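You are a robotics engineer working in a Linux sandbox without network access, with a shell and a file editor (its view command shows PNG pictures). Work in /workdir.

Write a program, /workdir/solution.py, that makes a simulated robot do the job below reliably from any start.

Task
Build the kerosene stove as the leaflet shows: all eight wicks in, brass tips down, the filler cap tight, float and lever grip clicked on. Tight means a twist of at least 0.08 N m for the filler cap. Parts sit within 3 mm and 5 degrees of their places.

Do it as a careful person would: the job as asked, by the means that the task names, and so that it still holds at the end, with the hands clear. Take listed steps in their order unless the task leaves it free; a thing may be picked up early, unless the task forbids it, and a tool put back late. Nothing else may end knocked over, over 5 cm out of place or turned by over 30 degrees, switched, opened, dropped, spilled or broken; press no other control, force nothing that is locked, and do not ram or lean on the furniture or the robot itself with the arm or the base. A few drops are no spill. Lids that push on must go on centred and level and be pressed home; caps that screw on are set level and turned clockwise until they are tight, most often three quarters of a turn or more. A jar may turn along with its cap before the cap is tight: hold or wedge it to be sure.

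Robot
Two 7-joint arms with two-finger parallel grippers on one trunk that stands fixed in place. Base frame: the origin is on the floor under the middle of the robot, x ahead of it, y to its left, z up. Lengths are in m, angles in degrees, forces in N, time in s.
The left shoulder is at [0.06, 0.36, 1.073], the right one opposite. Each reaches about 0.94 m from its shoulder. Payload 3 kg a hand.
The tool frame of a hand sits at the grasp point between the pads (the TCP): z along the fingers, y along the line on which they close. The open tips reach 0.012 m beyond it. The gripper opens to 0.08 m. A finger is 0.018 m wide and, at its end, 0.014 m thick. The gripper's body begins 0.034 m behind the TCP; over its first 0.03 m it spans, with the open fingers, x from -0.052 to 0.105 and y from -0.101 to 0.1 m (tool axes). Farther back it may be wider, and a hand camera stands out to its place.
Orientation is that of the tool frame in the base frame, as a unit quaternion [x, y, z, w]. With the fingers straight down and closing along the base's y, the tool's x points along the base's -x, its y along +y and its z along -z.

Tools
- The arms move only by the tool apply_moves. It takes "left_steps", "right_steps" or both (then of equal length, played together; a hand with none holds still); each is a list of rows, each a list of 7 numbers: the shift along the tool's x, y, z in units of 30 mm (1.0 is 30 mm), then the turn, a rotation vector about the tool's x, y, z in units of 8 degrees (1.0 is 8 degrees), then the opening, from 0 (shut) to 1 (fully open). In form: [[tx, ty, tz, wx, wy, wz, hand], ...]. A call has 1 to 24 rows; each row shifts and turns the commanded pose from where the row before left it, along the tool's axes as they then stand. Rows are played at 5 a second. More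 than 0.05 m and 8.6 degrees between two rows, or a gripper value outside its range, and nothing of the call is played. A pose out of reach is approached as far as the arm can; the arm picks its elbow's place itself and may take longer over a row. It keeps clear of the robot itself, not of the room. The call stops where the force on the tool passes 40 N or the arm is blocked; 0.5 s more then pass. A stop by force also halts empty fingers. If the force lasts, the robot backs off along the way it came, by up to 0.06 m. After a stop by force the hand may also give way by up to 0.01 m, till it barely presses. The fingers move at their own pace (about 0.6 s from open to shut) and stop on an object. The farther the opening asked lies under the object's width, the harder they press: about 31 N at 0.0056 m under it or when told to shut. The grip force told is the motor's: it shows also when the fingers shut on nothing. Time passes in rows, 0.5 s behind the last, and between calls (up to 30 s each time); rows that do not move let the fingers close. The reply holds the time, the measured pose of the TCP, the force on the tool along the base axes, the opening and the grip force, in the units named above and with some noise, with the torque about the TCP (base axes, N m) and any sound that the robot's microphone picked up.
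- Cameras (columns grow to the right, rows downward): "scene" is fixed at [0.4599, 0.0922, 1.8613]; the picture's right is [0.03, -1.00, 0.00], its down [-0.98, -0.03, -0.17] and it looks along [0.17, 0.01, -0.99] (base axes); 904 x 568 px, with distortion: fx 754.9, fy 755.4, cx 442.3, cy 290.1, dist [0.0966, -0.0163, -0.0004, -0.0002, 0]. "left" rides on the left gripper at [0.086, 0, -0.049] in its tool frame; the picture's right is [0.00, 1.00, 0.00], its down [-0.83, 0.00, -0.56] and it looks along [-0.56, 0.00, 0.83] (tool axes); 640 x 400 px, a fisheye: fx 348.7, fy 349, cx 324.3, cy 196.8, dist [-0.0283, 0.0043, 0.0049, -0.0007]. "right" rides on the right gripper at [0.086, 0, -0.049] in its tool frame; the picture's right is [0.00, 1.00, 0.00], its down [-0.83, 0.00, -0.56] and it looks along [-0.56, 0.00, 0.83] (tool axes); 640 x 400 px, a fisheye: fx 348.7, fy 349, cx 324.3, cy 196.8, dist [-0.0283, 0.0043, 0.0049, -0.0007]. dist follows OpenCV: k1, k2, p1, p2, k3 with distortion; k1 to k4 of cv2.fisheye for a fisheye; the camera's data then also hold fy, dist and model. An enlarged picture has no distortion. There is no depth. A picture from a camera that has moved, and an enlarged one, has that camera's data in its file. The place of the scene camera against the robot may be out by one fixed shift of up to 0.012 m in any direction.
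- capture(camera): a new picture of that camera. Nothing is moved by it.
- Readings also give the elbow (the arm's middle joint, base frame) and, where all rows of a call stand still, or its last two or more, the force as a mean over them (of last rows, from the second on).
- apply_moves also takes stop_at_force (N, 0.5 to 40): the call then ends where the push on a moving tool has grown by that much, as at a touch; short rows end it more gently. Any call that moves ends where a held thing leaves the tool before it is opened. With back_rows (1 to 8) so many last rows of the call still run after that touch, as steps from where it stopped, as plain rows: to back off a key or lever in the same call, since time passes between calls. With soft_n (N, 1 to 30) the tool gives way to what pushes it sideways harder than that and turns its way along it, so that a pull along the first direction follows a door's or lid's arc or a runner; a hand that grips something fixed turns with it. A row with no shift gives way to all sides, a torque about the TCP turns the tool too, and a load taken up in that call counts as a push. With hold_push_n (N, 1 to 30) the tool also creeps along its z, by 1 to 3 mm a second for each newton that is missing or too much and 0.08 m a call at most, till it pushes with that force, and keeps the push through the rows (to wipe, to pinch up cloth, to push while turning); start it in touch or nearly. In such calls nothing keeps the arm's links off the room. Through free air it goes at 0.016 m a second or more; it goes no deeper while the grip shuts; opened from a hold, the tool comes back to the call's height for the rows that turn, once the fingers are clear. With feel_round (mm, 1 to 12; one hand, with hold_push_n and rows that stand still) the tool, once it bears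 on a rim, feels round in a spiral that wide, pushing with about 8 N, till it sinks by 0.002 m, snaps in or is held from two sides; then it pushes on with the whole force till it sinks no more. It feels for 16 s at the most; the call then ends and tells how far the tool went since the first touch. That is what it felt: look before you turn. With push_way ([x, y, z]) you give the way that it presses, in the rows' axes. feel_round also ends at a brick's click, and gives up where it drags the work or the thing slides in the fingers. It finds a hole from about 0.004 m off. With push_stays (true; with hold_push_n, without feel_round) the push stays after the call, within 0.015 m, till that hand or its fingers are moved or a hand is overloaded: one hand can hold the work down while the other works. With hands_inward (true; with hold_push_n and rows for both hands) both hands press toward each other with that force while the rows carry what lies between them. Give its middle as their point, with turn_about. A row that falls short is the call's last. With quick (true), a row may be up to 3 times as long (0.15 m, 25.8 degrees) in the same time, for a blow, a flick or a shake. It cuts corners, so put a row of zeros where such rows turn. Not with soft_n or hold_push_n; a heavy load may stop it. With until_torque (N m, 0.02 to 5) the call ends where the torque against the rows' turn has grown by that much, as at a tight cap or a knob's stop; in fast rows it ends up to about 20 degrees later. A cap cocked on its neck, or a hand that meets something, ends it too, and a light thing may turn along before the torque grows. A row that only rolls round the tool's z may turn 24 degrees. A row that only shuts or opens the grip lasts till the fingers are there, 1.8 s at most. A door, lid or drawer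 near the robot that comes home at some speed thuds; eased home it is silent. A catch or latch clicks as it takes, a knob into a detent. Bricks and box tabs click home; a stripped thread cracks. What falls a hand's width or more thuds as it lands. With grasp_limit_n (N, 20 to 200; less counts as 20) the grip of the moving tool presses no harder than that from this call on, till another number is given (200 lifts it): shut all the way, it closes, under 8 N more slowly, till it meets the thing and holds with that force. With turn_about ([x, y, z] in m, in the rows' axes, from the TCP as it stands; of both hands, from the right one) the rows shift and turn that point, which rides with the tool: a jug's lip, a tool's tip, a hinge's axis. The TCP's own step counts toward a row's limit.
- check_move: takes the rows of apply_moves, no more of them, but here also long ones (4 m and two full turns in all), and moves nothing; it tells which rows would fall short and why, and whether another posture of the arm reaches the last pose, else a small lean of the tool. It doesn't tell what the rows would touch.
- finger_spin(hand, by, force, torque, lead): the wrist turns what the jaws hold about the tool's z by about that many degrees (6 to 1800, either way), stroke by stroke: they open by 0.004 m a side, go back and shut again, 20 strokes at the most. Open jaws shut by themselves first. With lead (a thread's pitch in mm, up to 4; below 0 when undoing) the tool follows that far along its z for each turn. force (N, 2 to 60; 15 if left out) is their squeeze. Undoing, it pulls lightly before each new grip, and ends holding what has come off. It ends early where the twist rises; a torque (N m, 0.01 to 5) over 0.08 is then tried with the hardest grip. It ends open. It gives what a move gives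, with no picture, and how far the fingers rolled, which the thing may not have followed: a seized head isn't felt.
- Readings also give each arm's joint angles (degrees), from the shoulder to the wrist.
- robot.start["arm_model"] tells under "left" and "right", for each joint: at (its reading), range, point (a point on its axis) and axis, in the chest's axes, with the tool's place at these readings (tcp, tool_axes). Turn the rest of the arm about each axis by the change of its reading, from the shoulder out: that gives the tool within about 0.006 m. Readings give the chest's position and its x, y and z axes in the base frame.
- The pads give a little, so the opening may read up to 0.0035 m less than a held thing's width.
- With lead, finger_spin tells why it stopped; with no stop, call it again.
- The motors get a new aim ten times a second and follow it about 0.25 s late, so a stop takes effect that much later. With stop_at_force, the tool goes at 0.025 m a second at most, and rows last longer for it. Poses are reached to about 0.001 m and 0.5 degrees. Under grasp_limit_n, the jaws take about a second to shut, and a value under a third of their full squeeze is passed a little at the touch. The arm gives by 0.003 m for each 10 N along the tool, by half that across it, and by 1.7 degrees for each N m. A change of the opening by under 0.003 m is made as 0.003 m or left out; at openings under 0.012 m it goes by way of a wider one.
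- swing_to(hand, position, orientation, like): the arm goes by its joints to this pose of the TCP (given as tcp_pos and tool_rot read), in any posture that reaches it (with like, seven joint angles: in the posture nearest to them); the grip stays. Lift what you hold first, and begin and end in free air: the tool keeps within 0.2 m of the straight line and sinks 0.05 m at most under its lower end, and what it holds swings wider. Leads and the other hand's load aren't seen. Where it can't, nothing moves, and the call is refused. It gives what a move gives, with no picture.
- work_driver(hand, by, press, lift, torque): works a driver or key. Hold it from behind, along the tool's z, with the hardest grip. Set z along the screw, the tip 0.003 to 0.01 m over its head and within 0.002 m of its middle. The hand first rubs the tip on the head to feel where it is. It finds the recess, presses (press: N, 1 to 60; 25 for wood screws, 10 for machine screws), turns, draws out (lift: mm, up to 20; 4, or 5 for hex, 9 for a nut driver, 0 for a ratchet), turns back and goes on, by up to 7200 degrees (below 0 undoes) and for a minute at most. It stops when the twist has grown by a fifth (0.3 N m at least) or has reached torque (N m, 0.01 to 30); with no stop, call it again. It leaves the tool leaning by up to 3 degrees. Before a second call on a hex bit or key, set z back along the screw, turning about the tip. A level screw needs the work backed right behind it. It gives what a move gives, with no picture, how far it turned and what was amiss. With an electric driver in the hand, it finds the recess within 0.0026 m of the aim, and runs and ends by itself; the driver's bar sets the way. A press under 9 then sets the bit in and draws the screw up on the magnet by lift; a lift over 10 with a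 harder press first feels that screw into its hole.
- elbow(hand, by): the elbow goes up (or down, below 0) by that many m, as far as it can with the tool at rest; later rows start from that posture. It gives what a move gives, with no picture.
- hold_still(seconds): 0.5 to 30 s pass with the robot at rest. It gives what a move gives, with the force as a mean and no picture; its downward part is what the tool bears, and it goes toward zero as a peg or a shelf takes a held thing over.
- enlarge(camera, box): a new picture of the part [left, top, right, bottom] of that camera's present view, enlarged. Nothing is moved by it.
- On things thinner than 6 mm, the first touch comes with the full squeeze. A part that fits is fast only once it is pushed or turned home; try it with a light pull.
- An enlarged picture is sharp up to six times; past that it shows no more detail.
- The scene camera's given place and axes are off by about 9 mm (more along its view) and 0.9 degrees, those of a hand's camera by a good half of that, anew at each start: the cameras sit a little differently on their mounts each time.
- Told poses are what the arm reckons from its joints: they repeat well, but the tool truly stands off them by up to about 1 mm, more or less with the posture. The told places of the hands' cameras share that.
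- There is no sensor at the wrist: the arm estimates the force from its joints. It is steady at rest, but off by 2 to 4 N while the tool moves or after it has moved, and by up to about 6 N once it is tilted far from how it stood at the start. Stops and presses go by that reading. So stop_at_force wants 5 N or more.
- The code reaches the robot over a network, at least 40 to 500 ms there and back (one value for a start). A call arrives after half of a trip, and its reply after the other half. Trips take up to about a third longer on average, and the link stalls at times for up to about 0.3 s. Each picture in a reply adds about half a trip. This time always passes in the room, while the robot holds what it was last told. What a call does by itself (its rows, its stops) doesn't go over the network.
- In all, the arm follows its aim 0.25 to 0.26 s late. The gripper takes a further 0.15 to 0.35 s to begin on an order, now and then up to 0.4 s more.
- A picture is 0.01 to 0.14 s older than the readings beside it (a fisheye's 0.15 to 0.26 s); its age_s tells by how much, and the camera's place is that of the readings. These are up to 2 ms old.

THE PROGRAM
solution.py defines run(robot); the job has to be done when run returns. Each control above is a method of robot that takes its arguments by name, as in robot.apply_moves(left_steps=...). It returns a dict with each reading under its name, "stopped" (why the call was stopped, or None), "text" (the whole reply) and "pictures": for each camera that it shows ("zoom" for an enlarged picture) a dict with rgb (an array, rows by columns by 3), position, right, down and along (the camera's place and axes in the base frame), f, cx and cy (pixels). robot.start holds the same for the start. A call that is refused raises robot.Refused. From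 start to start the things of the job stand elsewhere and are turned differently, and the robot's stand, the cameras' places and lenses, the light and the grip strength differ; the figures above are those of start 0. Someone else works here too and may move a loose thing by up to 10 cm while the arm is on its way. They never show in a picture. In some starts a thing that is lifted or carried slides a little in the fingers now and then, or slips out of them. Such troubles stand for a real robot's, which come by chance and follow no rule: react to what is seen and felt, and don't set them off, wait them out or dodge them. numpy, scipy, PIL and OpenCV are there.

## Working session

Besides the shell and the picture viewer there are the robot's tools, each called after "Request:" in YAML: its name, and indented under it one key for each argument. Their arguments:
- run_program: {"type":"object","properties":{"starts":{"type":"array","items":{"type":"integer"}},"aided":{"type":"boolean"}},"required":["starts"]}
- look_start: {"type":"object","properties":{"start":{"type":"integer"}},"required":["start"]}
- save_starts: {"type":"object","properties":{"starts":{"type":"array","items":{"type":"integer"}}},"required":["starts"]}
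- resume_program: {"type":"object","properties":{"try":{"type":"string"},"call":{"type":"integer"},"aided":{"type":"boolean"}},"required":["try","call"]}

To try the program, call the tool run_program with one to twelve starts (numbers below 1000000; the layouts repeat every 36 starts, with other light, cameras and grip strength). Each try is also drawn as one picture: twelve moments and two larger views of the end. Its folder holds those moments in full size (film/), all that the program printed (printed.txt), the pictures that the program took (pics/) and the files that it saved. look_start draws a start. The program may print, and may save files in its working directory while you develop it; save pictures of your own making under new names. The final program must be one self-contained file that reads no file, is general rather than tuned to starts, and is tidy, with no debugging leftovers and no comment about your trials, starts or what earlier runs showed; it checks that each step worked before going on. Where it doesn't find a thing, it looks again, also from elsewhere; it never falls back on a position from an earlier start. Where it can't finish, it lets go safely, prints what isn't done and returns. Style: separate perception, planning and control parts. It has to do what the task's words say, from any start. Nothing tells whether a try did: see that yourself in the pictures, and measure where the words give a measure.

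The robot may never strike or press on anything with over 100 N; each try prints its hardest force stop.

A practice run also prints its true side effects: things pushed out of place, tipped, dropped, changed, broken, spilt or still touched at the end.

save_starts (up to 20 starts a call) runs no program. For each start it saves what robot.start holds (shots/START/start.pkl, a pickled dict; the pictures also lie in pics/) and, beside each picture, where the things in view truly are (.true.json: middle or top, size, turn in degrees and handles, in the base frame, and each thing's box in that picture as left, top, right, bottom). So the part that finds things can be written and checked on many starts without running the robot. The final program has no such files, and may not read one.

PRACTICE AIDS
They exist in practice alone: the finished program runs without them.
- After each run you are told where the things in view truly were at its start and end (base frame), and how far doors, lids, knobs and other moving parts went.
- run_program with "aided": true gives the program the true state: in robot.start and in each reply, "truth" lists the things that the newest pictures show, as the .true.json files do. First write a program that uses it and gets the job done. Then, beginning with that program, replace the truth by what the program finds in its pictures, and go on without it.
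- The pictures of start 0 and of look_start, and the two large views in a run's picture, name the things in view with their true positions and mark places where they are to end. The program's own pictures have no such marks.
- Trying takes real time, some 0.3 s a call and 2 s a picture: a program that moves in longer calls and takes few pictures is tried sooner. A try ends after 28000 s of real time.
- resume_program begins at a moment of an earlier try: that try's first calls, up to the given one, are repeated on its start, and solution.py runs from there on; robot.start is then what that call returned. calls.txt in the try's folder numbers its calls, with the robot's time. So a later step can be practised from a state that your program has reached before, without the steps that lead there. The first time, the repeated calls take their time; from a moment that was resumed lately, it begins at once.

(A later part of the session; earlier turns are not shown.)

View /workdir/tmp/m.png

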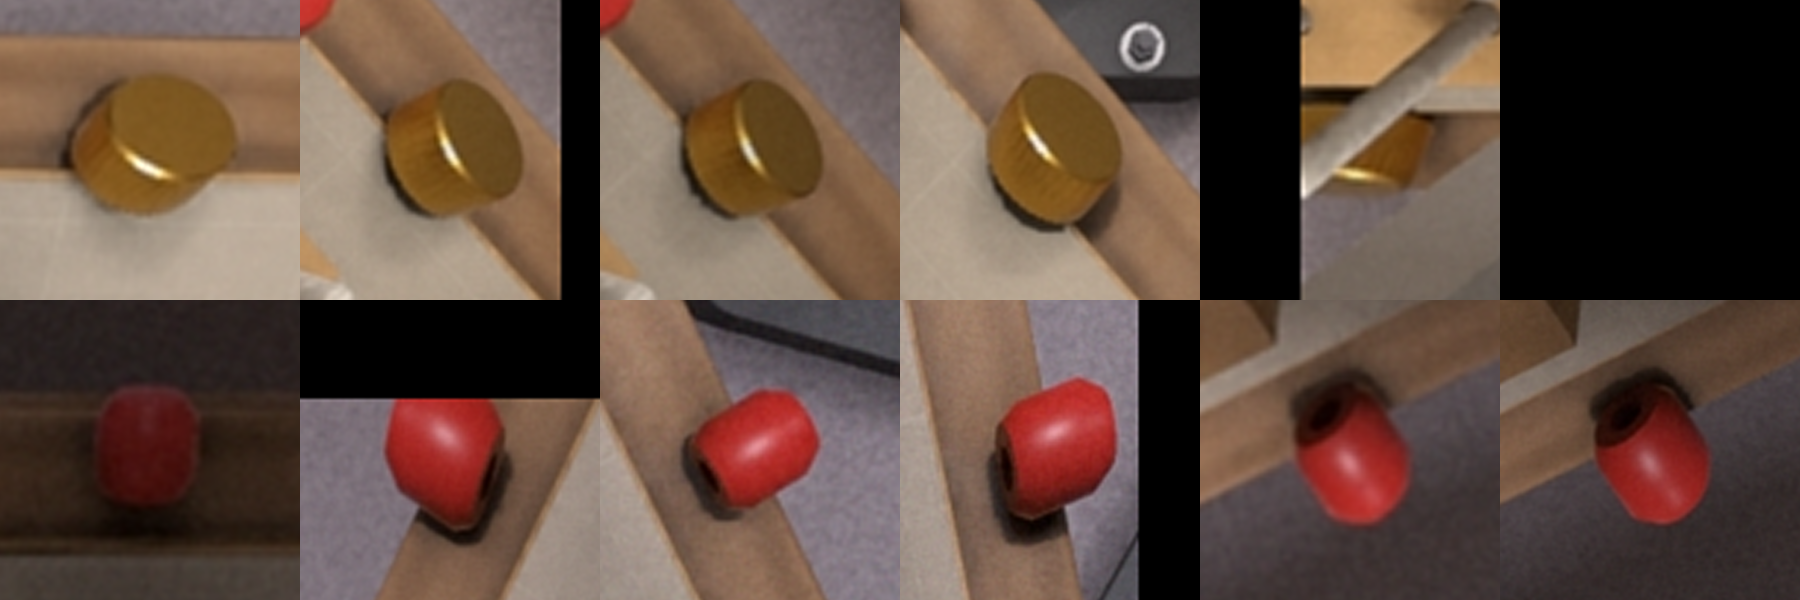

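```bash
cd /workdir && ls && wc -l src/*.py && cat src/a_geometry.py
```

```text
body.py
build.sh
explore_lib.py
m1.py
m2.py
m3.py
m4.py
m5.py
m6.py
m7.py
m8.py
meas.py
mont.py
pics
runs
sheet.py
shots
solution.py
src
start0
tmp
tools.py
  284 src/a_geometry.py
   56 src/b_shapes.py
  181 src/c_vision.py
   88 src/d_scene.py
  107 src/e_planning.py
  100 src/f_planner.py
  122 src/g_control.py
   51 src/y_job.py
   70 src/z_dev.py
 1059 total
"""Builds the eight-wick kerosene stove with two arms, by the hand cameras and by touch.

The file has five parts: geometry, the shapes of the things, perception, planning and control.
Lengths are in metres unless a name or a note says millimetres. A pose is a 4 x 4 matrix; the
pose of a part has its origin in the middle of the part's foot and its z along the part's axis.
"""
from collections import namedtuple

import cv2
import numpy as np
from scipy.optimize import least_squares
from scipy.spatial.transform import Rotation

MM = 0.001
UP = np.array([0.0, 0.0, 1.0])
HANDS = ("left", "right")


# ======================================================================================
# Geometry
# ======================================================================================

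def unit(v):
    return v / np.maximum(np.linalg.norm(v, axis=-1, keepdims=True), 1e-12)


def frame(rotation=np.eye(3), position=(0, 0, 0)):
    """A pose, or a stack of poses, from rotations and positions."""
    rotation, position = np.asarray(rotation, float), np.asarray(position, float)
    pose = np.zeros(np.broadcast_shapes(rotation.shape[:-2], position.shape[:-1]) + (4, 4))
    pose[..., :3, :3], pose[..., :3, 3], pose[..., 3, 3] = rotation, position, 1
    return pose


def shift(x=0.0, y=0.0, z=0.0):
    return frame(position=np.stack(np.broadcast_arrays(x, y, z), -1))


def turn(axis, degrees):
    """The turn, or a stack of turns, about the axis "x", "y" or "z"."""
    vectors = np.radians(np.asarray(degrees, float))[..., None] * np.eye(3)["xyz".index(axis)]
    return frame(Rotation.from_rotvec(vectors.reshape(-1, 3)).as_matrix().reshape(vectors.shape + (3,)))


def twist(six):
    """The pose for a shift and a rotation vector."""
    six = np.asarray(six, float)
    return frame(Rotation.from_rotvec(six[..., 3:]).as_matrix(), six[..., :3])


def untwist(pose):
    return np.concatenate([pose[..., :3, 3], Rotation.from_matrix(pose[..., :3, :3]).as_rotvec()], -1)


def inverse(pose):
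    return np.linalg.inv(pose)


def carry(pose, points):
    """Points given in the frame of a pose (or of a stack of poses), in the frame outside it."""
    points = np.asarray(points, float)
    if points.ndim == 1:
        return pose[..., :3, :3] @ points + pose[..., :3, 3]
    return points @ np.swapaxes(pose[..., :3, :3], -1, -2) + pose[..., None, :3, 3]


def with_axis(position, axis):
    """A pose with its z along the axis and its y level."""
    axis = unit(np.asarray(axis, float))
    side = np.cross(UP, axis)
    side = unit(side) if np.linalg.norm(side) > 1e-4 else np.array([0.0, 1.0, 0.0])
    return frame(np.stack([np.cross(side, axis), side, axis], 1), position)


def polar(radius, degrees):
    return radius * np.cos(np.radians(degrees)), radius * np.sin(np.radians(degrees))


def angle_between(a, b):
    return np.degrees(np.arccos(np.clip(np.sum(unit(a) * unit(b), -1), -1, 1)))


def lean(pose):
    """By how many degrees the z of a pose leans from the vertical."""
    return angle_between(pose[..., :3, 2], UP)


def heading(pose):
    return np.degrees(np.arctan2(pose[..., 1, 0], pose[..., 0, 0]))


def wrapped(degrees):
    return (degrees + 180) % 360 - 180


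def raised(pose, by):
    return shift(z=by) @ pose


def hand_down(yaw, tilt):
    """The tool's turn with its camera toward the heading `yaw` and its fingers leaning that way by `tilt`."""
    return turn("z", yaw) @ turn("y", -np.asarray(tilt)) @ turn("x", 180)


def grid(*axes):
    """Every combination of the values, one array for each axis."""
    return [a.ravel() for a in np.meshgrid(*axes, indexing="ij")]


class Turned:
    """A turned solid: a closed outline of (radius, height) in mm, anticlockwise, about an upright axis.

    The corners named in `faint` make no edge that a camera could rely on."""

    def __init__(self, outline, at=(0, 0), faint=(), clear=False):
        self.corners = np.array(outline, float) * MM
        self.at = np.array([*at, 0]) * MM
        self.faint, self.clear = set(faint), clear
        self.sides = np.roll(self.corners, -1, 0) - self.corners
        self.normals = unit(self.sides[:, ::-1] * [1, -1])
        self.radius = self.corners[:, 0].max()
        self.reach = np.hypot(*self.at[:2]) + self.radius
        self.foot, self.top = self.corners[:, 1].min(), self.corners[:, 1].max()

    def edges(self, eye, spacing):
        """Points and tangents of the rims and flanks that an eye sees if nothing is in between."""
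        eye = eye - self.at
        reach, bearing = np.hypot(*eye[:2]), np.arctan2(eye[1], eye[0])
        points, tangents = [np.zeros((0, 3))], [np.zeros((0, 3))]
        for i, (r, z) in enumerate(self.corners):
            if r > 0 and i not in self.faint:
                a = np.linspace(0, 2 * np.pi, int(np.clip(2 * np.pi * r / spacing, 14, 150)), endpoint=False)
                before, after = [n[0] * (reach * np.cos(a - bearing) - r) + n[1] * (eye[2] - z) > 0
                                 for n in (self.normals[i - 1], self.normals[i])]
                convex = self.sides[i - 1] @ self.normals[i] > 0
                a = a[before | after if convex else before & after]
                points.append(np.stack([r * np.cos(a), r * np.sin(a), z + 0 * a], 1))
                tangents.append(np.stack([-np.sin(a), np.cos(a), 0 * a], 1))
            (out, rise), (dr, dz) = self.normals[i], self.sides[i]
            if out > 0.2 and r + dr > 0 and abs(r - rise * (eye[2] - z) / out) < reach:
                spread = np.arccos((r - rise * (eye[2] - z) / out) / reach)
                count = int(np.clip(round(np.hypot(dr, dz) / spacing), 1, 40))
                along = (np.arange(count)[:, None] + 0.5) / count
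                for a in (bearing - spread, bearing + spread):
                    line = np.array([dr * np.cos(a), dr * np.sin(a), dz])
                    points.append([r * np.cos(a), r * np.sin(a), z] + along * line)
                    tangents.append(np.tile(unit(line), (count, 1)))
        return np.vstack(points) + self.at, np.vstack(tangents)

    def hides(self, points, eye, slack=0.6 * MM):
        """Which points lie behind this solid as seen from the eye."""
        hidden = np.zeros(len(points), bool)
        if self.clear:
            return hidden
        start, way = points - self.at, unit(eye - points)
        middle = np.array([0, 0, (self.foot + self.top) / 2])
        near = np.linalg.norm(np.cross(middle - start, way), axis=1) < np.hypot(self.radius, middle[2] - self.foot)
        start, way, far = start[near, None], way[near, None], np.linalg.norm(eye - points[near], axis=1)[:, None]
        (r, z), (dr, dz) = self.corners.T, self.sides.T
        flat = np.abs(dz) < 1e-6
        with np.errstate(divide="ignore", invalid="ignore"):
            t = (z - start[..., 2]) / way[..., 2]
            share = (np.linalg.norm(start[..., :2] + t[..., None] * way[..., :2], axis=-1) - r) / dr
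            hit = flat & (t > slack) & (t < far) & (share >= 0) & (share <= 1)
            base, slope = r + dr / dz * (start[..., 2] - z), dr / dz * way[..., 2]
            a = np.sum(way[..., :2] ** 2, -1) - slope ** 2
            b = np.sum(way[..., :2] * start[..., :2], -1) - base * slope
            root = np.sqrt(b ** 2 - a * (np.sum(start[..., :2] ** 2, -1) - base ** 2))
            for t in ((-b - root) / a, (-b + root) / a):
                share = (start[..., 2] + t * way[..., 2] - z) / dz
                hit |= ~flat & (t > slack) & (t < far) & (share >= 0) & (share <= 1)
        hidden[near] = hit.any(1)
        return hidden

    def skin(self, spacing):
        points = []
        for corner, side in zip(self.corners, self.sides):
            for share in np.linspace(0, 1, int(np.hypot(*side) / spacing) + 1, endpoint=False):
                r, z = corner + share * side
                a = np.linspace(0, 360, int(2 * np.pi * r / spacing) + 6, endpoint=False)
                points.append(np.stack([*polar(r, a), z + 0 * a], 1))
        return np.vstack(points) + self.at

    def pillars(self):
        ends = np.stack([self.corners, self.corners + self.sides], 1)[self.normals[:, 1] > 0.1]
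        return [(*self.at[:2], 0, 0, 0, *sorted(e[:, 0]), e[:, 1].max()) for e in ends]


class Block:
    """A box: its ranges in mm along x, y and z, turned by `yaw` degrees about the thing's axis."""

    def __init__(self, xs, ys, zs, yaw=0):
        ranges = np.sort(np.array([xs, ys, zs], float)) * MM
        self.pose = turn("z", yaw) @ frame(position=ranges.mean(1))
        self.half = (ranges[:, 1] - ranges[:, 0]) / 2
        self.reach, self.top = np.hypot(*np.abs(ranges[:2]).max(1)), ranges[2, 1]

    def edges(self, eye, spacing):
        eye = carry(inverse(self.pose), eye)
        points, tangents = [np.zeros((0, 3))], [np.zeros((0, 3))]
        for k, a, b in zip(*grid(range(3), (-1, 1), (-1, 1))):
            i, j = (k + 1) % 3, (k + 2) % 3
            if a * eye[i] > self.half[i] or b * eye[j] > self.half[j]:
                count = int(np.clip(2 * self.half[k] / spacing, 1, 80))
                line = np.zeros((count, 3))
                line[:, i], line[:, j], line[:, k] = a, b, (2 * np.arange(count) + 1) / count - 1
                points.append(line * self.half)
                tangents.append(np.tile(self.pose[:3, k], (count, 1)))
        return carry(self.pose, np.vstack(points)), np.vstack(tangents)

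    def hides(self, points, eye, slack=0.6 * MM):
        back = inverse(self.pose)
        start, way = carry(back, points), carry(back, eye) - carry(back, points)
        far = np.linalg.norm(way, axis=1)
        with np.errstate(divide="ignore", invalid="ignore"):
            t = np.stack([(side * self.half - start) / unit(way) for side in (-1, 1)])
        return np.minimum(t.max(0).min(1), far) > np.maximum(t.min(0).max(1), 0) + slack

    def skin(self, spacing):
        cells = np.stack(grid(*[np.linspace(-1, 1, int(2 * h / spacing) + 2) for h in self.half]), 1)
        return carry(self.pose, cells[np.abs(cells).max(1) == 1] * self.half)

    def pillars(self):
        return [(*self.pose[:2, 3], heading(self.pose), *self.half[:2], 0, 0, self.top)]


class Wire:
    """A straight edge between two points (mm) that hides nothing."""

    def __init__(self, start, end):
        self.ends = np.array([start, end], float) * MM
        self.reach, self.top = np.hypot(*self.ends[:, :2].T).max(), self.ends[:, 2].max()

    def edges(self, eye, spacing):
        line = self.ends[1] - self.ends[0]
        count = int(np.linalg.norm(line) / spacing) + 1
        return self.ends[0] + np.outer((np.arange(count) + 0.5) / count, line), np.tile(unit(line), (count, 1))

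    def hides(self, points, eye):
        return np.zeros(len(points), bool)


class Shape:
    """A thing made of solids.

    `tint` weighs brightness, redness and yellowness by how well they show the thing's edges."""

    def __init__(self, solids, tint=(1.0, 1.0, 1.0)):
        self.solids, self.tint = solids, tint
        self.radius = max(s.reach for s in solids)
        self.height = max(s.top for s in solids)
        self.middle = np.array([0, 0, self.height / 2])
        self.size = np.hypot(self.radius, self.height / 2)

    def hides(self, points, eye):
        hidden = np.zeros(len(points), bool)
        for solid in self.solids:
            hidden |= solid.hides(points, eye)
        return hidden

    def edges(self, eye, spacing):
        points, tangents = (np.vstack(p) for p in zip(*[s.edges(eye, spacing) for s in self.solids]))
        seen = ~self.hides(points, eye)
        return points[seen], tangents[seen]

    def skin(self, spacing=5 * MM):
        """Points all over the thing."""
        return np.vstack([s.skin(spacing) for s in self.solids])

    def pillars(self, pose):
        """The thing as upright pillars that reach down to the floor.

        A pillar is a ring round a rectangle: x, y, heading, half length, half width, the ring's
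        inner and outer distance from the rectangle, and its top."""
        if lean(pose) > 10:
            level = turn("z", np.degrees(np.arctan2(pose[1, 2], pose[0, 2])))
            skins = [carry(inverse(level) @ pose, s.skin(self.size / 4)) for s in self.solids]
            return np.array([[*carry(level, (s.min(0) + s.max(0)) / 2)[:2], heading(level),
                              *np.ptp(s, axis=0)[:2] / 2, 0, 0, s[:, 2].max()] for s in skins])
        rows = np.array([row for s in self.solids for row in s.pillars()], float)
        rows[:, [0, 1, 7]] = carry(pose, rows[:, [0, 1, 7]])
        rows[:, 2] += heading(pose)
        rows[:, 7] += np.sin(np.radians(lean(pose))) * (rows[:, 3] + rows[:, 6])
        return rows
```

```bash
cd /workdir && cat src/b_shapes.py src/c_vision.py
```

```text
# ======================================================================================
# The things: their shapes (mm), their seats on the tank and where to hold them
# ======================================================================================

def tube(inside, outside, foot, top, at=(0, 0)):
    return Turned([(inside, foot), (outside, foot), (outside, top), (inside, top)], at)


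def place(at, height, yaw=0):
    return shift(at[0] * MM, at[1] * MM, height * MM) @ turn("z", yaw)


WICK_TUBES = [polar(42, 22.5 + 45 * k) for k in range(8)]
LEG_ANGLES = (0, 120, 240)
LEG_SOCKETS = [polar(85.4, a) for a in LEG_ANGLES]
NECK, FLOAT_SOCKET, LEVER_PIN = polar(84, 180), polar(84, -60), polar(114.1, 60)
RACK_HOLES = list(zip(*grid((-19, 19), (-57, -19, 19, 57))))

TANK = Shape([
    Turned([(0, 0), (99, 0), (99, 51.5), (0, 51.5)], faint=(1,)),
    Turned([(0, 50), (70.1, 50), (70.1, 58.4), (60.7, 58.4), (60.7, 65.5), (48.5, 65.5), (48.5, 72.5),
            (28.1, 72.5), (28.1, 79.5), (0, 79.5)], faint=(1, 3, 5, 7)),
    *[tube(5.24, 6.4, 72, 84.5, at) for at in WICK_TUBES],
    *[tube(6.6, 8.4, 50, 59.6, at) for at in LEG_SOCKETS],
    tube(8.1, 9.6, 50, 63.6, NECK), tube(7.6, 9.85, 50, 64.3, FLOAT_SOCKET), tube(0, 3, 58, 69.3, LEVER_PIN),
    Block((70, 121), (-6, 6), (55, 58), yaw=60)])
RACK = Shape([Block((-33, 33), (-76, 76), (0, 45.5))], tint=(1, 1.5, 1.5))

WICK = Shape([Turned([(0, 0), (1.8, 0), (3.5, 5), (3.5, 91.3), (2.8, 92), (0, 92)])])
GRIP = Shape([Turned([(0, 14), (3.4, 14), (3.4, 1.3), (4.3, 0), (8.4, 0), (11.5, 4.6), (11.5, 19), (7.9, 23), (0, 23)],
                     faint=(1, 5, 6))], tint=(0.5, 2, 0))
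FLOAT = Shape([Turned([(0, 0), (5, 0), (6.2, 2), (6.2, 9.5), (11, 9.5), (11, 13.8), (0, 13.8)]),
               Turned([(0, 13.8), (10.2, 13.8), (10.2, 24.5), (8.1, 28), (0, 28)], faint=(1,), clear=True)])
CAP = Shape([Turned([(0, 11), (11.3, 11), (11.3, 1.9), (12.4, 0), (15, 0), (15, 13), (14.2, 14), (0, 14)], faint=(1,))],
            tint=(1, 1, 1.5))
INNER = Shape([tube(30.3, 32.5, 0, 90)])
OUTER = Shape([tube(50.3, 52.5, 0, 87)])
JACKET = Shape([tube(63.3, 65.5, 0, 82)])
PLATE = Shape([Turned([(0, 0), (28, 0), (30, 4.3), (30, 6), (37, 6), (37, 7.8), (7, 9.7), (7, 20), (0, 20)])])
STAND = Shape([tube(76, 93, 124, 128), *[tube(0, 4.5, 0, 124, at) for at in LEG_SOCKETS],
               *[Block((46, 93), (-2.5, 2.5), (128, 140), yaw=a) for a in LEG_ANGLES]], tint=(1, 0.3, 0.3))


def fingers(width):
    """The two fingers in the tool frame."""
    gap = width / MM / 2
    steps = [(0, 14.5, -6.5, 12), (8, 19, -12, -6.5), (8, 24, -17.5, -12), (8, 28, -34, -17.5)]
    return Shape([Block((-9.3, 9.3), (side * (gap + inner), side * (gap + outer)), (back, front))
                  for side in (-1, 1) for inner, outer, back, front in steps])


PALM = Shape([Block((-22, 22), (-101, 101), (-55, -34)), Block((-32, 32), (-101, 101), (-125, -55))])
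WRIST = Shape([Block((-52, -22), (-21, 21), (-90, -43)), Block((66, 105), (-20, 20), (-72, -34)),
               Block((30, 70), (-15, 15), (-95, -55)), tube(0, 46, -280, -125)])

# ======================================================================================
# Perception
# ======================================================================================

def camera_pose(picture):
    axes = Rotation.from_matrix(np.stack([picture["right"], picture["down"], picture["along"]], 1))
    return frame(axes.as_matrix(), picture["position"])


class View:
    """An enlarged picture of a hand camera, with the camera's corrected pose."""

    def __init__(self, picture, tool, lens, mount, width):
        self.tool = frame((camera_pose(picture) @ inverse(lens))[:3, :3], tool[:3, 3])
        self.told = self.tool @ lens
        self.pose = self.told @ mount
        self.f, self.centre = picture["f"], np.array([picture["cx"], picture["cy"]])
        self.rgb = picture["rgb"]
        self.hidden_by = [(fingers(width), self.tool), (PALM, self.tool)]
        red, green, blue = np.moveaxis(np.log(self.rgb.astype(np.float32) + 14), 2, 0)
        self.colour = np.stack([(red + green + blue) / 3, red - green, (red + green) / 2 - blue], 2)
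        self.fields = {}

    @property
    def eye(self):
        return self.pose[:3, 3]

    def project(self, points):
        local = (points - self.eye) @ self.pose[:3, :3]
        return self.centre + self.f * local[..., :2] / np.maximum(local[..., 2:], 1e-3)

    def rays(self, pixels):
        local = np.concatenate([(pixels - self.centre) / self.f, np.ones(pixels.shape[:-1] + (1,))], -1)
        return unit(local @ self.pose[:3, :3].T)

    def pixel_size(self, points):
        return (points - self.eye) @ self.pose[:3, 2] / self.f

    def shows(self, points, others=()):
        """Which points are in the picture and not behind the hand or one of the (shape, pose) given."""
        pixels = self.project(points)
        seen = np.all((pixels > 3) & (pixels < np.array(self.rgb.shape[1::-1]) - 4), -1)
        for shape, pose in (*self.hidden_by, *others):
            back = inverse(pose)
            seen[seen] = ~shape.hides(carry(back, points[seen]), carry(back, self.eye))
        return seen

    def tinted(self, tint):
        if tint not in self.fields:
            self.fields[tint] = cv2.GaussianBlur(self.colour * np.float32(tint), (0, 0), 1.0)
        return self.fields[tint]

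    def edge_field(self, tint, blur):
        key = (tint, round(blur * 2))
        if key not in self.fields:
            self.fields[key] = edge_field(self.tinted(tint), max(key[1] / 2, 0.6))
        return self.fields[key]


def sample(image, pixels):
    """The image at any array of pixel positions."""
    flat = pixels.reshape(-1, 2).astype(np.float32)
    padded = np.zeros((-(-len(flat) // 1024) * 1024 + 1024, 2), np.float32)
    padded[:len(flat)] = flat
    values = cv2.remap(image, padded.reshape(-1, 1024, 2), None, cv2.INTER_LINEAR, borderMode=cv2.BORDER_REPLICATE)
    return values.reshape(len(padded), -1)[:len(flat)].reshape(pixels.shape[:-1] + image.shape[2:])


def edge_field(image, blur):
    """For each pixel the cosine and sine of twice the direction across its edge, scaled by how clear that is."""
    gx, gy = cv2.Sobel(image, -1, 1, 0, scale=1 / 8), cv2.Sobel(image, -1, 0, 1, scale=1 / 8)
    tensor = np.stack([(gx * gx - gy * gy).sum(2), (2 * gx * gy).sum(2), (gx * gx + gy * gy).sum(2)], 2)
    floor = max(4 * float(np.percentile(tensor[::4, ::4, 2], 30)), 0.008 ** 2)
    tensor = cv2.GaussianBlur(tensor, (0, 0), blur)
    return tensor[..., :2] / (tensor[..., 2:] + 2 * floor)


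def visible_edges(view, shape, pose, others=(), spacing=None):
    """The edge points of a shape that a view shows, and their tangents, in the base frame."""
    spacing = spacing or max(shape.size / 25, 5 * view.pixel_size(carry(pose, shape.middle)))
    points, tangents = shape.edges(carry(inverse(pose), view.eye), spacing)
    points, tangents = carry(pose, points), tangents @ pose[:3, :3].T
    seen = view.shows(points, others)
    return points[seen], tangents[seen]


def edge_support(view, tint, points, tangents, tolerance):
    """From -1 to 1 for each point: how clearly the picture has an edge there that runs along the tangent."""
    pixels = view.project(points)
    along = unit(view.project(points + tangents * MM) - pixels)
    blur = np.clip(tolerance / np.median(view.pixel_size(points)), 0.5, 12)
    field = sample(view.edge_field(tint, blur), pixels)
    return field[..., 0] * (along[..., 1] ** 2 - along[..., 0] ** 2) - field[..., 1] * 2 * along[..., 0] * along[..., 1]


def support(views, shape, pose, others=(), tolerance=0.1 * MM):
    """The support of all edge points of a shape that the views show."""
    values = [np.zeros(0)]
    for view in views:
        points, tangents = visible_edges(view, shape, pose, others)
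        if len(points):
            values.append(edge_support(view, shape.tint, points, tangents, tolerance))
    return np.concatenate(values)


def score(views, shape, pose, others=()):
    """How well the views bear out a shape at a pose: near 0 where it is not, over 0.5 where it is."""
    values = support(views, shape, pose, others)
    return values.sum() / (len(values) + 5)


def best_moves(views, shape, pose, moves, tolerance, others=(), keep=1):
    """Of a stack of small moves of a pose (in the base frame), the poses that the views support best."""
    total = np.zeros(len(moves))
    for view in views:
        points, tangents = visible_edges(view, shape, pose, others)
        if len(points):
            step = len(points) // 250 + 1
            moved, turned = carry(moves, points[::step]), tangents[::step] @ np.swapaxes(moves[:, :3, :3], 1, 2)
            total += edge_support(view, shape.tint, moved, turned, tolerance).sum(1) * step
    poses, found = moves @ pose, []
    marks = carry(poses, np.array([[shape.radius, 0, 0], [0, 0, shape.height]]))
    for _ in range(keep):
        best = np.argmax(total)
        found.append(poses[best])
        total[np.linalg.norm(marks - marks[best], axis=2).max(1) < 2.5 * tolerance] = -np.inf
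    return found


def nearest_edges(view, tint, points, tangents, reach):
    """For each point, the plane through the eye and the picture's edge beside it, and a weight for it."""
    pixels = view.project(points)
    along = unit(view.project(points + tangents * MM) - pixels)
    across = along[:, ::-1] * [1, -1]
    width = max(reach / np.median(view.pixel_size(points)), 1.5)
    steps = np.arange(-np.ceil(width) - 1, np.ceil(width) + 1.1, 0.5)
    line = pixels[:, None] + across[:, None] * steps[:, None]
    values = sum(sample(view.tinted(tint), line + k * along[:, None]) for k in (-1.5, 0, 1.5)) / 3
    slope, steps = np.linalg.norm(values[:, 2:] - values[:, :-2], axis=2), steps[1:-1]
    peaks = (slope[:, 1:-1] >= slope[:, :-2]) & (slope[:, 1:-1] > slope[:, 2:])
    merit = peaks * np.sqrt(slope[:, 1:-1]) * np.exp(-0.7 * (steps[1:-1] / width) ** 2)
    row, best = np.arange(len(points)), np.argmax(merit, 1) + 1
    before, top, after = slope[row, best - 1], slope[row, best], slope[row, best + 1]
    offset = steps[best] + np.clip(0.25 * (before - after) / np.minimum(before - 2 * top + after, -1e-9), -0.5, 0.5)
    found = pixels + across * offset[:, None]
    normals = unit(np.cross(view.rays(found), view.rays(found + along)))
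    return normals, peaks.any(1) * top ** 2 / (top ** 2 + 0.025 ** 2)


def refine(views, shape, pose, freedom, reaches, others=(), anchor=None, expected=None):
    """Moves a pose till the shape's edges lie on the edges in the views.

    `freedom` tells how far it may stray from the expected pose along (mm) and about (degrees) the axes
    of the `anchor` frame; `reaches` (mm) are how far off an edge is sought in each round."""
    expected = pose if expected is None else expected
    anchor = frame(position=expected[:3, 3]) if anchor is None else anchor
    stiffness = 1 / np.maximum(np.array(freedom) * np.repeat([MM, np.pi / 180], 3), 1e-7) ** 2
    back = inverse(anchor)
    for reach in np.array(reaches) * MM:
        planes = []
        for view in views:
            points, tangents = visible_edges(view, shape, pose, others)
            if len(points):
                normals, weights = nearest_edges(view, shape.tint, points, tangents, reach)
                noise = np.maximum(reach / 4, 0.6 * view.pixel_size(points))
                planes.append((carry(inverse(pose), points), normals @ anchor[:3, :3],
                               normals @ (view.eye - anchor[:3, 3]), weights, noise))
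        if not planes:
            break
        points, normals, levels, weights, noise = (np.concatenate(p) for p in zip(*planes))
        for _ in range(4):
            local = carry(back @ pose, points)
            miss = np.sum(local * normals, 1) - levels
            slopes = np.hstack([normals, np.cross(local, normals)])
            trust = weights / (noise ** 2 + miss ** 2) / 8
            strayed = untwist(back @ pose @ inverse(expected) @ anchor)
            step = np.linalg.solve((slopes.T * trust) @ slopes + np.diag(stiffness),
                                   -(slopes.T * trust) @ miss - stiffness * strayed)
            pose = anchor @ twist(strayed + step) @ back @ expected
    return pose
```

```bash
cd /workdir && cat src/d_scene.py src/e_planning.py src/f_planner.py
```

```text
class Thing:
    """Something on the table, and where it was last seen."""

    def __init__(self, name, shape):
        self.name, self.shape = name, shape
        self.pose = None

    @property
    def middle(self):
        return carry(self.pose, self.shape.middle)


class Scene:
    """What is known of the things on the table."""

    def __init__(self):
        self.tank, self.rack = Thing("tank", TANK), Thing("wick block", RACK)
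        self.mat, self.leaflet = Thing("mat", TANK), Thing("leaflet", TANK)
        self.parts = []
        self.unseen = np.array([[0.7, 0, 0, 1, 1, 0, 0, 0.92]])

    def things(self, *left_out):
        return [t for t in (self.tank, self.rack, self.mat, self.leaflet, *self.parts)
                if t.pose is not None and t not in left_out]

    def bodies(self, *left_out):
        return [(t.shape, t.pose) for t in self.things(*left_out)]

    def ground(self):
        return self.unseen

    def pillars(self, *left_out):
        return np.vstack([self.unseen, *[shape.pillars(pose) for shape, pose in self.bodies(*left_out)]])


def slides(span, step, rise=(0,)):
    """Level shifts in a square grid (mm), at each of the rises."""
    way = np.arange(-span, span + step / 2, step)
    return shift(*np.array(grid(way, way, rise)) * MM)


def about(pose, moves):
    """Moves about a pose's origin, as moves in the base frame."""
    origin = frame(position=pose[:3, 3])
    return origin @ moves @ inverse(origin)


def find_tank(view):
    """The tank's pose from the green ring of its body, or None."""
    green = cv2.morphologyEx(np.uint8(view.tinted((1, 1, 1))[..., 1] < -0.25), cv2.MORPH_CLOSE, np.ones((7, 7)))
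    outlines = cv2.findContours(green, cv2.RETR_EXTERNAL, cv2.CHAIN_APPROX_NONE)[0]
    for hull in sorted(map(cv2.convexHull, outlines), key=cv2.contourArea)[:-4:-1]:
        rays = view.rays(hull[:, 0].astype(float))
        spans = angle_between(rays[:, None], rays)
        way = view.rays(np.array(cv2.minAreaRect(hull)[0]))
        middle = view.eye + way * 99 * MM / np.sin(np.radians(max(spans.max(), 1) / 2))
        pose = frame(position=middle - [0, 0, 30 * MM])
        moves = (frame(position=np.outer(np.arange(-45, 46, 9) * MM, way))[:, None] @ slides(18, 3)).reshape(-1, 4, 4)
        pose = fit_tank(view, best_moves([view], TANK, pose, moves, 2 * MM)[0])
        if score([view], TANK, pose) > 0.3:
            return pose
    return None


def fit_tank(view, pose):
    """The tank's pose in one view from a rough one, whichever way it is turned."""
    pose = best_moves([view], TANK, pose, slides(10, 1, (-8, -4, 0, 4, 8)), 1.2 * MM)[0]
    pose = refine([view], TANK, pose, (9, 9, 9, 1, 1, 0), (3, 2))
    pose = best_moves([view], TANK, pose, about(pose, turn("z", np.arange(0, 360, 1.5))), 0.8 * MM)[0]
    return refine([view], TANK, pose, (9, 9, 9, 2, 2, 2), (2, 1.5, 1, 1, 0.7))


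def calibrate(views, sightings):
    """How a camera really sits on its mount, and the tank's pose, from the tank's pose as each view has it."""
    marks = np.array([[*polar(0.06, a), 0.075] for a in range(0, 360, 90)])
    seen = [carry(inverse(v.pose) @ pose, marks) for v, pose in zip(views, sightings)]

    def tank_pose(numbers):
        return shift(*numbers[6:9]) @ turn("z", numbers[9])

    def misses(numbers):
        off = [carry(v.told @ twist(numbers[:6]), s) - carry(tank_pose(numbers), marks) for v, s in zip(views, seen)]
        return np.concatenate([np.ravel(off) / MM, numbers[:3] / (8 * MM), numbers[3:6] / 0.015])

    fit = least_squares(misses, [0, 0, 0, 0, 0, 0, *sightings[0][:3, 3], heading(sightings[0])], x_scale="jac")
    return twist(fit.x[:6]), tank_pose(fit.x), np.abs(fit.fun[:-6]).max() * MM


# ======================================================================================
# Planning
# ======================================================================================

class Kinematics:
    """One arm's joints: where they put the tool, and which angles reach a pose with the elbow up."""

    def __init__(self, model, chest, tool):
        self.at, (self.low, self.high) = np.array(model["at"]), np.array(model["range"]).T
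        self.points, self.axes = carry(chest, model["point"]), unit(np.array(model["axis"]) @ chest[:3, :3].T)
        self.tool = tool
        swing, stretch, nod, roll = grid(np.arange(-90, 91, 15), (0, 0.5, 1), (-35, 0, 35),
                                         np.arange(self.low[6] + 15, self.high[6], 20))
        self.seeds = np.stack([swing, 70 * stretch - 25, 0 * roll, 150 - 95 * stretch, 0 * roll,
                               55 + 25 * stretch + nod, roll], 1)
        self.seed_poses = self.forward(self.seeds)[0]

    def forward(self, joints):
        """The tool's pose, and a point on each joint's axis and that axis."""
        pose, points, axes = frame(position=0 * joints[..., :3]), [], []
        for i, (point, axis) in enumerate(zip(self.points, self.axes)):
            points.append(carry(pose, point))
            axes.append(pose[..., :3, :3] @ axis)
            angle, cross = np.radians(joints[..., i] - self.at[i])[..., None, None], np.cross(np.eye(3), axis)
            rotation = np.eye(3) + np.sin(angle) * cross + (1 - np.cos(angle)) * (cross @ cross)
            pose = pose @ frame(rotation, point - rotation @ point)
        return pose @ self.tool, np.stack(points, -2), np.stack(axes, -2)

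    def solve(self, poses):
        """Joint angles for a stack of poses, and how strained they are (infinite where none reach)."""
        weights = np.array([0.1, 0.1, 0.1, 1])
        a, b = [(p[:, :3] * weights).reshape(len(p), -1) for p in (poses, self.seed_poses)]
        joints = self.seeds[np.argmin(np.sum(b * b, 1) - 2 * a @ b.T, 1)]
        for k in range(24):
            tool, points, axes = self.forward(joints)
            rotation = Rotation.from_matrix(poses[:, :3, :3] @ np.swapaxes(tool[:, :3, :3], 1, 2)).as_rotvec()
            miss = np.hstack([poses[:, :3, 3] - tool[:, :3, 3], 0.3 * rotation])
            slopes = np.concatenate([np.cross(axes, tool[:, None, :3, 3] - points), 0.3 * axes], 2)
            pull = np.array([0, 0, 0.003, 0, 0, 0, 0]) * (k < 18)
            gain = slopes @ np.swapaxes(slopes, 1, 2) + np.diag(pull + 0.001)
            step = np.linalg.solve(gain, slopes @ miss[..., None] - (pull * np.radians(joints))[..., None])[..., 0]
            step /= np.maximum(np.abs(step).max(1, keepdims=True) / 0.4, 1)
            joints = np.clip(joints + np.degrees(step), self.low + 4, self.high - 4)
        room = np.minimum(joints - self.low, self.high - joints)
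        strain = np.sum(np.clip(1 - room / 25, 0, 1) ** 2, 1) * 2 + (np.maximum(70 - joints[:, 3], 0) / 22) ** 2
        strain += (joints[:, 2] / 40) ** 2 + (joints[:, 4] / 110) ** 2
        return joints, np.where((np.linalg.norm(miss, axis=1) < 2 * MM) & (joints[:, 3] > 40), strain, np.inf)

    def bones(self, joints):
        """Points along the arm from the elbow to the hand."""
        tool, points, _ = self.forward(joints)
        ends = np.concatenate([points[..., [3, 4, 6], :], carry(tool, [0, 0, -0.08])[..., None, :]], -2)
        return np.concatenate([ends[..., :-1, :] + s * np.diff(ends, axis=-2) for s in (0.25, 0.5, 0.75, 1)], -2)


def clearance(points, pillars, enough):
    """For each set of points its least distance from the pillars, counted up to `enough`."""
    flat = points.reshape(-1, 3)
    gaps = np.full(len(flat), enough)
    low = np.flatnonzero(flat[:, 2] < pillars[:, 7].max() + enough)
    low = low[np.argsort(flat[low, 2])]
    xs, ys, zs = flat[low].T.copy()
    for x, y, yaw, length, width, inner, outer, top in pillars:
        count, span = np.searchsorted(zs, top + enough), np.hypot(length, width) + outer + enough
        near = np.flatnonzero((np.abs(xs[:count] - x) < span) & (np.abs(ys[:count] - y) < span))
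        (cos, sin), dx, dy = polar(1, yaw), xs[near] - x, ys[near] - y
        out = np.hypot(np.maximum(np.abs(cos * dx + sin * dy) - length, 0),
                       np.maximum(np.abs(cos * dy - sin * dx) - width, 0))
        gap = np.hypot(np.maximum(np.maximum(inner - out, out - outer), 0), np.maximum(zs[near] - top, 0))
        gaps[low[near]] = np.minimum(gaps[low[near]], gap)
    return gaps.reshape(points.shape[:-1]).min(-1)


def straight(start, goal, spin=None):
    """The way from start to goal, as a function of the share done; `spin` is its turn about the vertical."""
    if spin is None:
        spin = wrapped(heading(goal @ turn("z", 90)) - heading(start @ turn("z", 90)))
    rest = untwist(inverse(start) @ turn("z", -spin) @ goal)[3:]

    def way(share):
        poses = turn("z", share * spin) @ start @ twist(np.outer(share, [0, 0, 0, *rest]))
        poses[:, :3, 3] = start[:3, 3] + np.outer(share, (goal - start)[:3, 3])
        return poses
    return way


def jointwise(kinematics, start, goal, ends):
    """The way on which all joints turn evenly between the two sets of angles in `ends`."""
    first, last = untwist(inverse(kinematics.forward(ends)[0]) @ np.array([start, goal]))

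    def way(share):
        mix = share[:, None]
        return kinematics.forward(ends[0] + mix * (ends[1] - ends[0]))[0] @ twist(first + mix * (last - first))
    return way


def paced(way, pace):
    """Poses along a way that ease in and out, at most `pace` and 8 degrees apart."""
    share = np.linspace(0, 1, 41)
    poses = way(share)
    steps = np.linalg.norm(untwist(inverse(poses[:-1]) @ poses[1:]).reshape(-1, 2, 3), axis=2)
    rows = np.concatenate([[0], np.cumsum(np.max(steps / [pace, np.radians(8)], 1) + 1e-6)])
    count = int(np.ceil(rows[-1] + 1.5)) if rows[-1] > 0.5 else 1
    speeds = np.minimum(np.minimum(np.arange(1, count + 1), np.arange(count, 0, -1)) / 2.5, 1)
    return way(np.interp(np.cumsum(speeds) / speeds.sum() * rows[-1], rows, share))


Option = namedtuple("Option", "cost arm pose joints index")
HAND_SKIN = np.vstack([PALM.skin(12 * MM), WRIST.skin(14 * MM)])


def rest_pose(hand):
    return shift(0.40, 0.46 if hand == "left" else -0.46, 1.13) @ hand_down(180, 0)


class Planner:
    """Chooses hands, grasps, viewpoints and routes that keep clear of everything in the scene."""

    def __init__(self, scene, arms):
        self.scene, self.arms = scene, arms
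        self.shunned = []
        self.resting = {a: a.kinematics.bones(a.kinematics.solve(rest_pose(a.hand)[None])[0])[0] for a in arms}

    def crowding(self, poses, width, thing=None, held=False, room=1 * MM):
        """The cost of standing at each pose for being near things: infinite where the hand would touch one.

        The fingers may touch `thing`; the rest of the hand only if the thing is held and so moves along."""
        costs = np.full(len(poses), np.inf)
        tips = carry(poses, fingers(width).skin(4 * MM))
        gaps = clearance(tips, self.scene.pillars(thing, self.scene.mat), room + 7 * MM)
        free = (gaps >= room) & (clearance(tips, self.scene.ground(), 2 * room) >= 0.8 * room)
        if free.any():
            body = clearance(carry(poses[free], HAND_SKIN), self.scene.pillars(thing if held else None), room + 30 * MM)
            cost = 1.5 * (1 - (gaps[free] - room) / (7 * MM)) ** 2 + 3 * (1 - (body - room) / (30 * MM)) ** 2
            costs[free] = np.where(body >= room + 7 * MM, cost, np.inf)
        return costs

    def blocked(self, eyes, target, *ignored):
        """Which of the eyes have something between them and the target."""
        lines = target + np.linspace(0.04, 0.7, 40)[:, None] * (eyes - target)[:, None]
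        return clearance(lines, self.scene.pillars(self.scene.mat, *ignored), MM) <= 0

    def cheapest(self, arm, poses, costs, joints=None, headroom=0.0):
        """The pose that suits an arm best, coming from the given joint angles, or None."""
        for shunned_arm, pose in self.shunned:
            alike = np.linalg.norm((poses - pose)[:, :3] * [0.1, 0.1, 0.1, 1], axis=(1, 2)) < 0.05
            costs = costs + 6 * alike * (shunned_arm is arm)
        usable = np.flatnonzero(np.isfinite(costs))
        if not len(usable):
            return None
        angles, strain = arm.kinematics.solve(poses[usable])
        if headroom:
            strain = np.maximum(strain, arm.kinematics.solve(raised(poses[usable], headroom))[1])
        bones = arm.kinematics.bones(angles)
        other = np.vstack([b for a, b in self.resting.items() if a is not arm])
        apart = np.linalg.norm(bones[:, :, None] - other, axis=3).min((1, 2))
        total = costs[usable] + strain + np.abs(angles - (arm.joints if joints is None else joints)).max(1) / 250
        total[(apart < 0.24) | (clearance(bones[:, :-4], self.scene.pillars(), 0.1) < 0.08)] = np.inf
        best = np.argmin(total)
        if not np.isfinite(total[best]):
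            return None
        return Option(total[best], arm, poses[usable[best]], angles[best], usable[best])

    def viewpoint(self, target, distance, slant, arms=None, unlike=(), ignored=()):
        """A pose from which a camera sees the target `slant` degrees off the vertical, and not from the ways
        in `unlike`; None if no hand can."""
        yaw, tilt, aside = grid(np.arange(0, 360, 15), (34, 22, 10, -2, -14), (-18, -6, 6))
        options = []
        for arm in arms or self.arms:
            turned = hand_down(yaw, tilt) @ arm.lens
            sight = (turned @ turn("x", -aside))[:, :3, 2]
            poses = frame(turned[:, :3, :3], target - distance * sight) @ inverse(arm.lens)
            costs = self.crowding(poses, arm.width, room=15 * MM) + np.abs(angle_between(sight, -UP) - slant) / 12
            costs += 4 * self.blocked(target - distance * sight, target, *ignored) + np.abs(aside) / 40
            for way in unlike:
                costs += np.maximum(1.4 * slant - angle_between(sight, way), 0) / 10
            options.append(self.cheapest(arm, poses, costs))
        return best_of(options)

    def route(self, arm, goal):
        """The ways up, across and down to a goal, as low as the things between allow; None if there are none."""
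        start, kinematics = arm.pose, arm.kinematics
        if np.linalg.norm((goal - start)[:2, 3]) < 6 * MM and np.abs(goal - start)[:3, :3].max() < 0.06:
            return None, None, straight(start, goal)
        skin = [HAND_SKIN, fingers(arm.width).skin(6 * MM)]
        if arm.load:
            skin.append(carry(inverse(arm.grasp), arm.load.shape.skin(7 * MM)))
        skin, pillars = np.vstack(skin), self.scene.pillars(arm.load)
        for level in min(start[2, 3], goal[2, 3]) + np.arange(0, 0.42, 0.012):
            a, b = (raised(p, max(level - p[2, 3], 0)) for p in (start, goal))
            if clearance(carry(np.array([a, b]), skin), pillars, 0.03).min() < 0.018:
                continue
            ends, strain = kinematics.solve(np.array([a, b]))
            curved = jointwise(kinematics, a, b, ends)
            spin = wrapped(np.diff(heading(curved(np.linspace(0, 1, 40)) @ turn("z", 90)))).sum()
            for way in (straight(a, b, spin), curved):
                poses = paced(way, 0.02)
                if (way is curved or kinematics.solve(poses)[1].max() < min(strain.max(), 3) + 0.5) \
                        and clearance(carry(poses, skin), pillars, 0.03).min() >= 0.017:
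                    return straight(start, a), way, straight(b, goal)
        return None


def best_of(options):
    return min((o for o in options if o), key=lambda o: o.cost, default=None)
```

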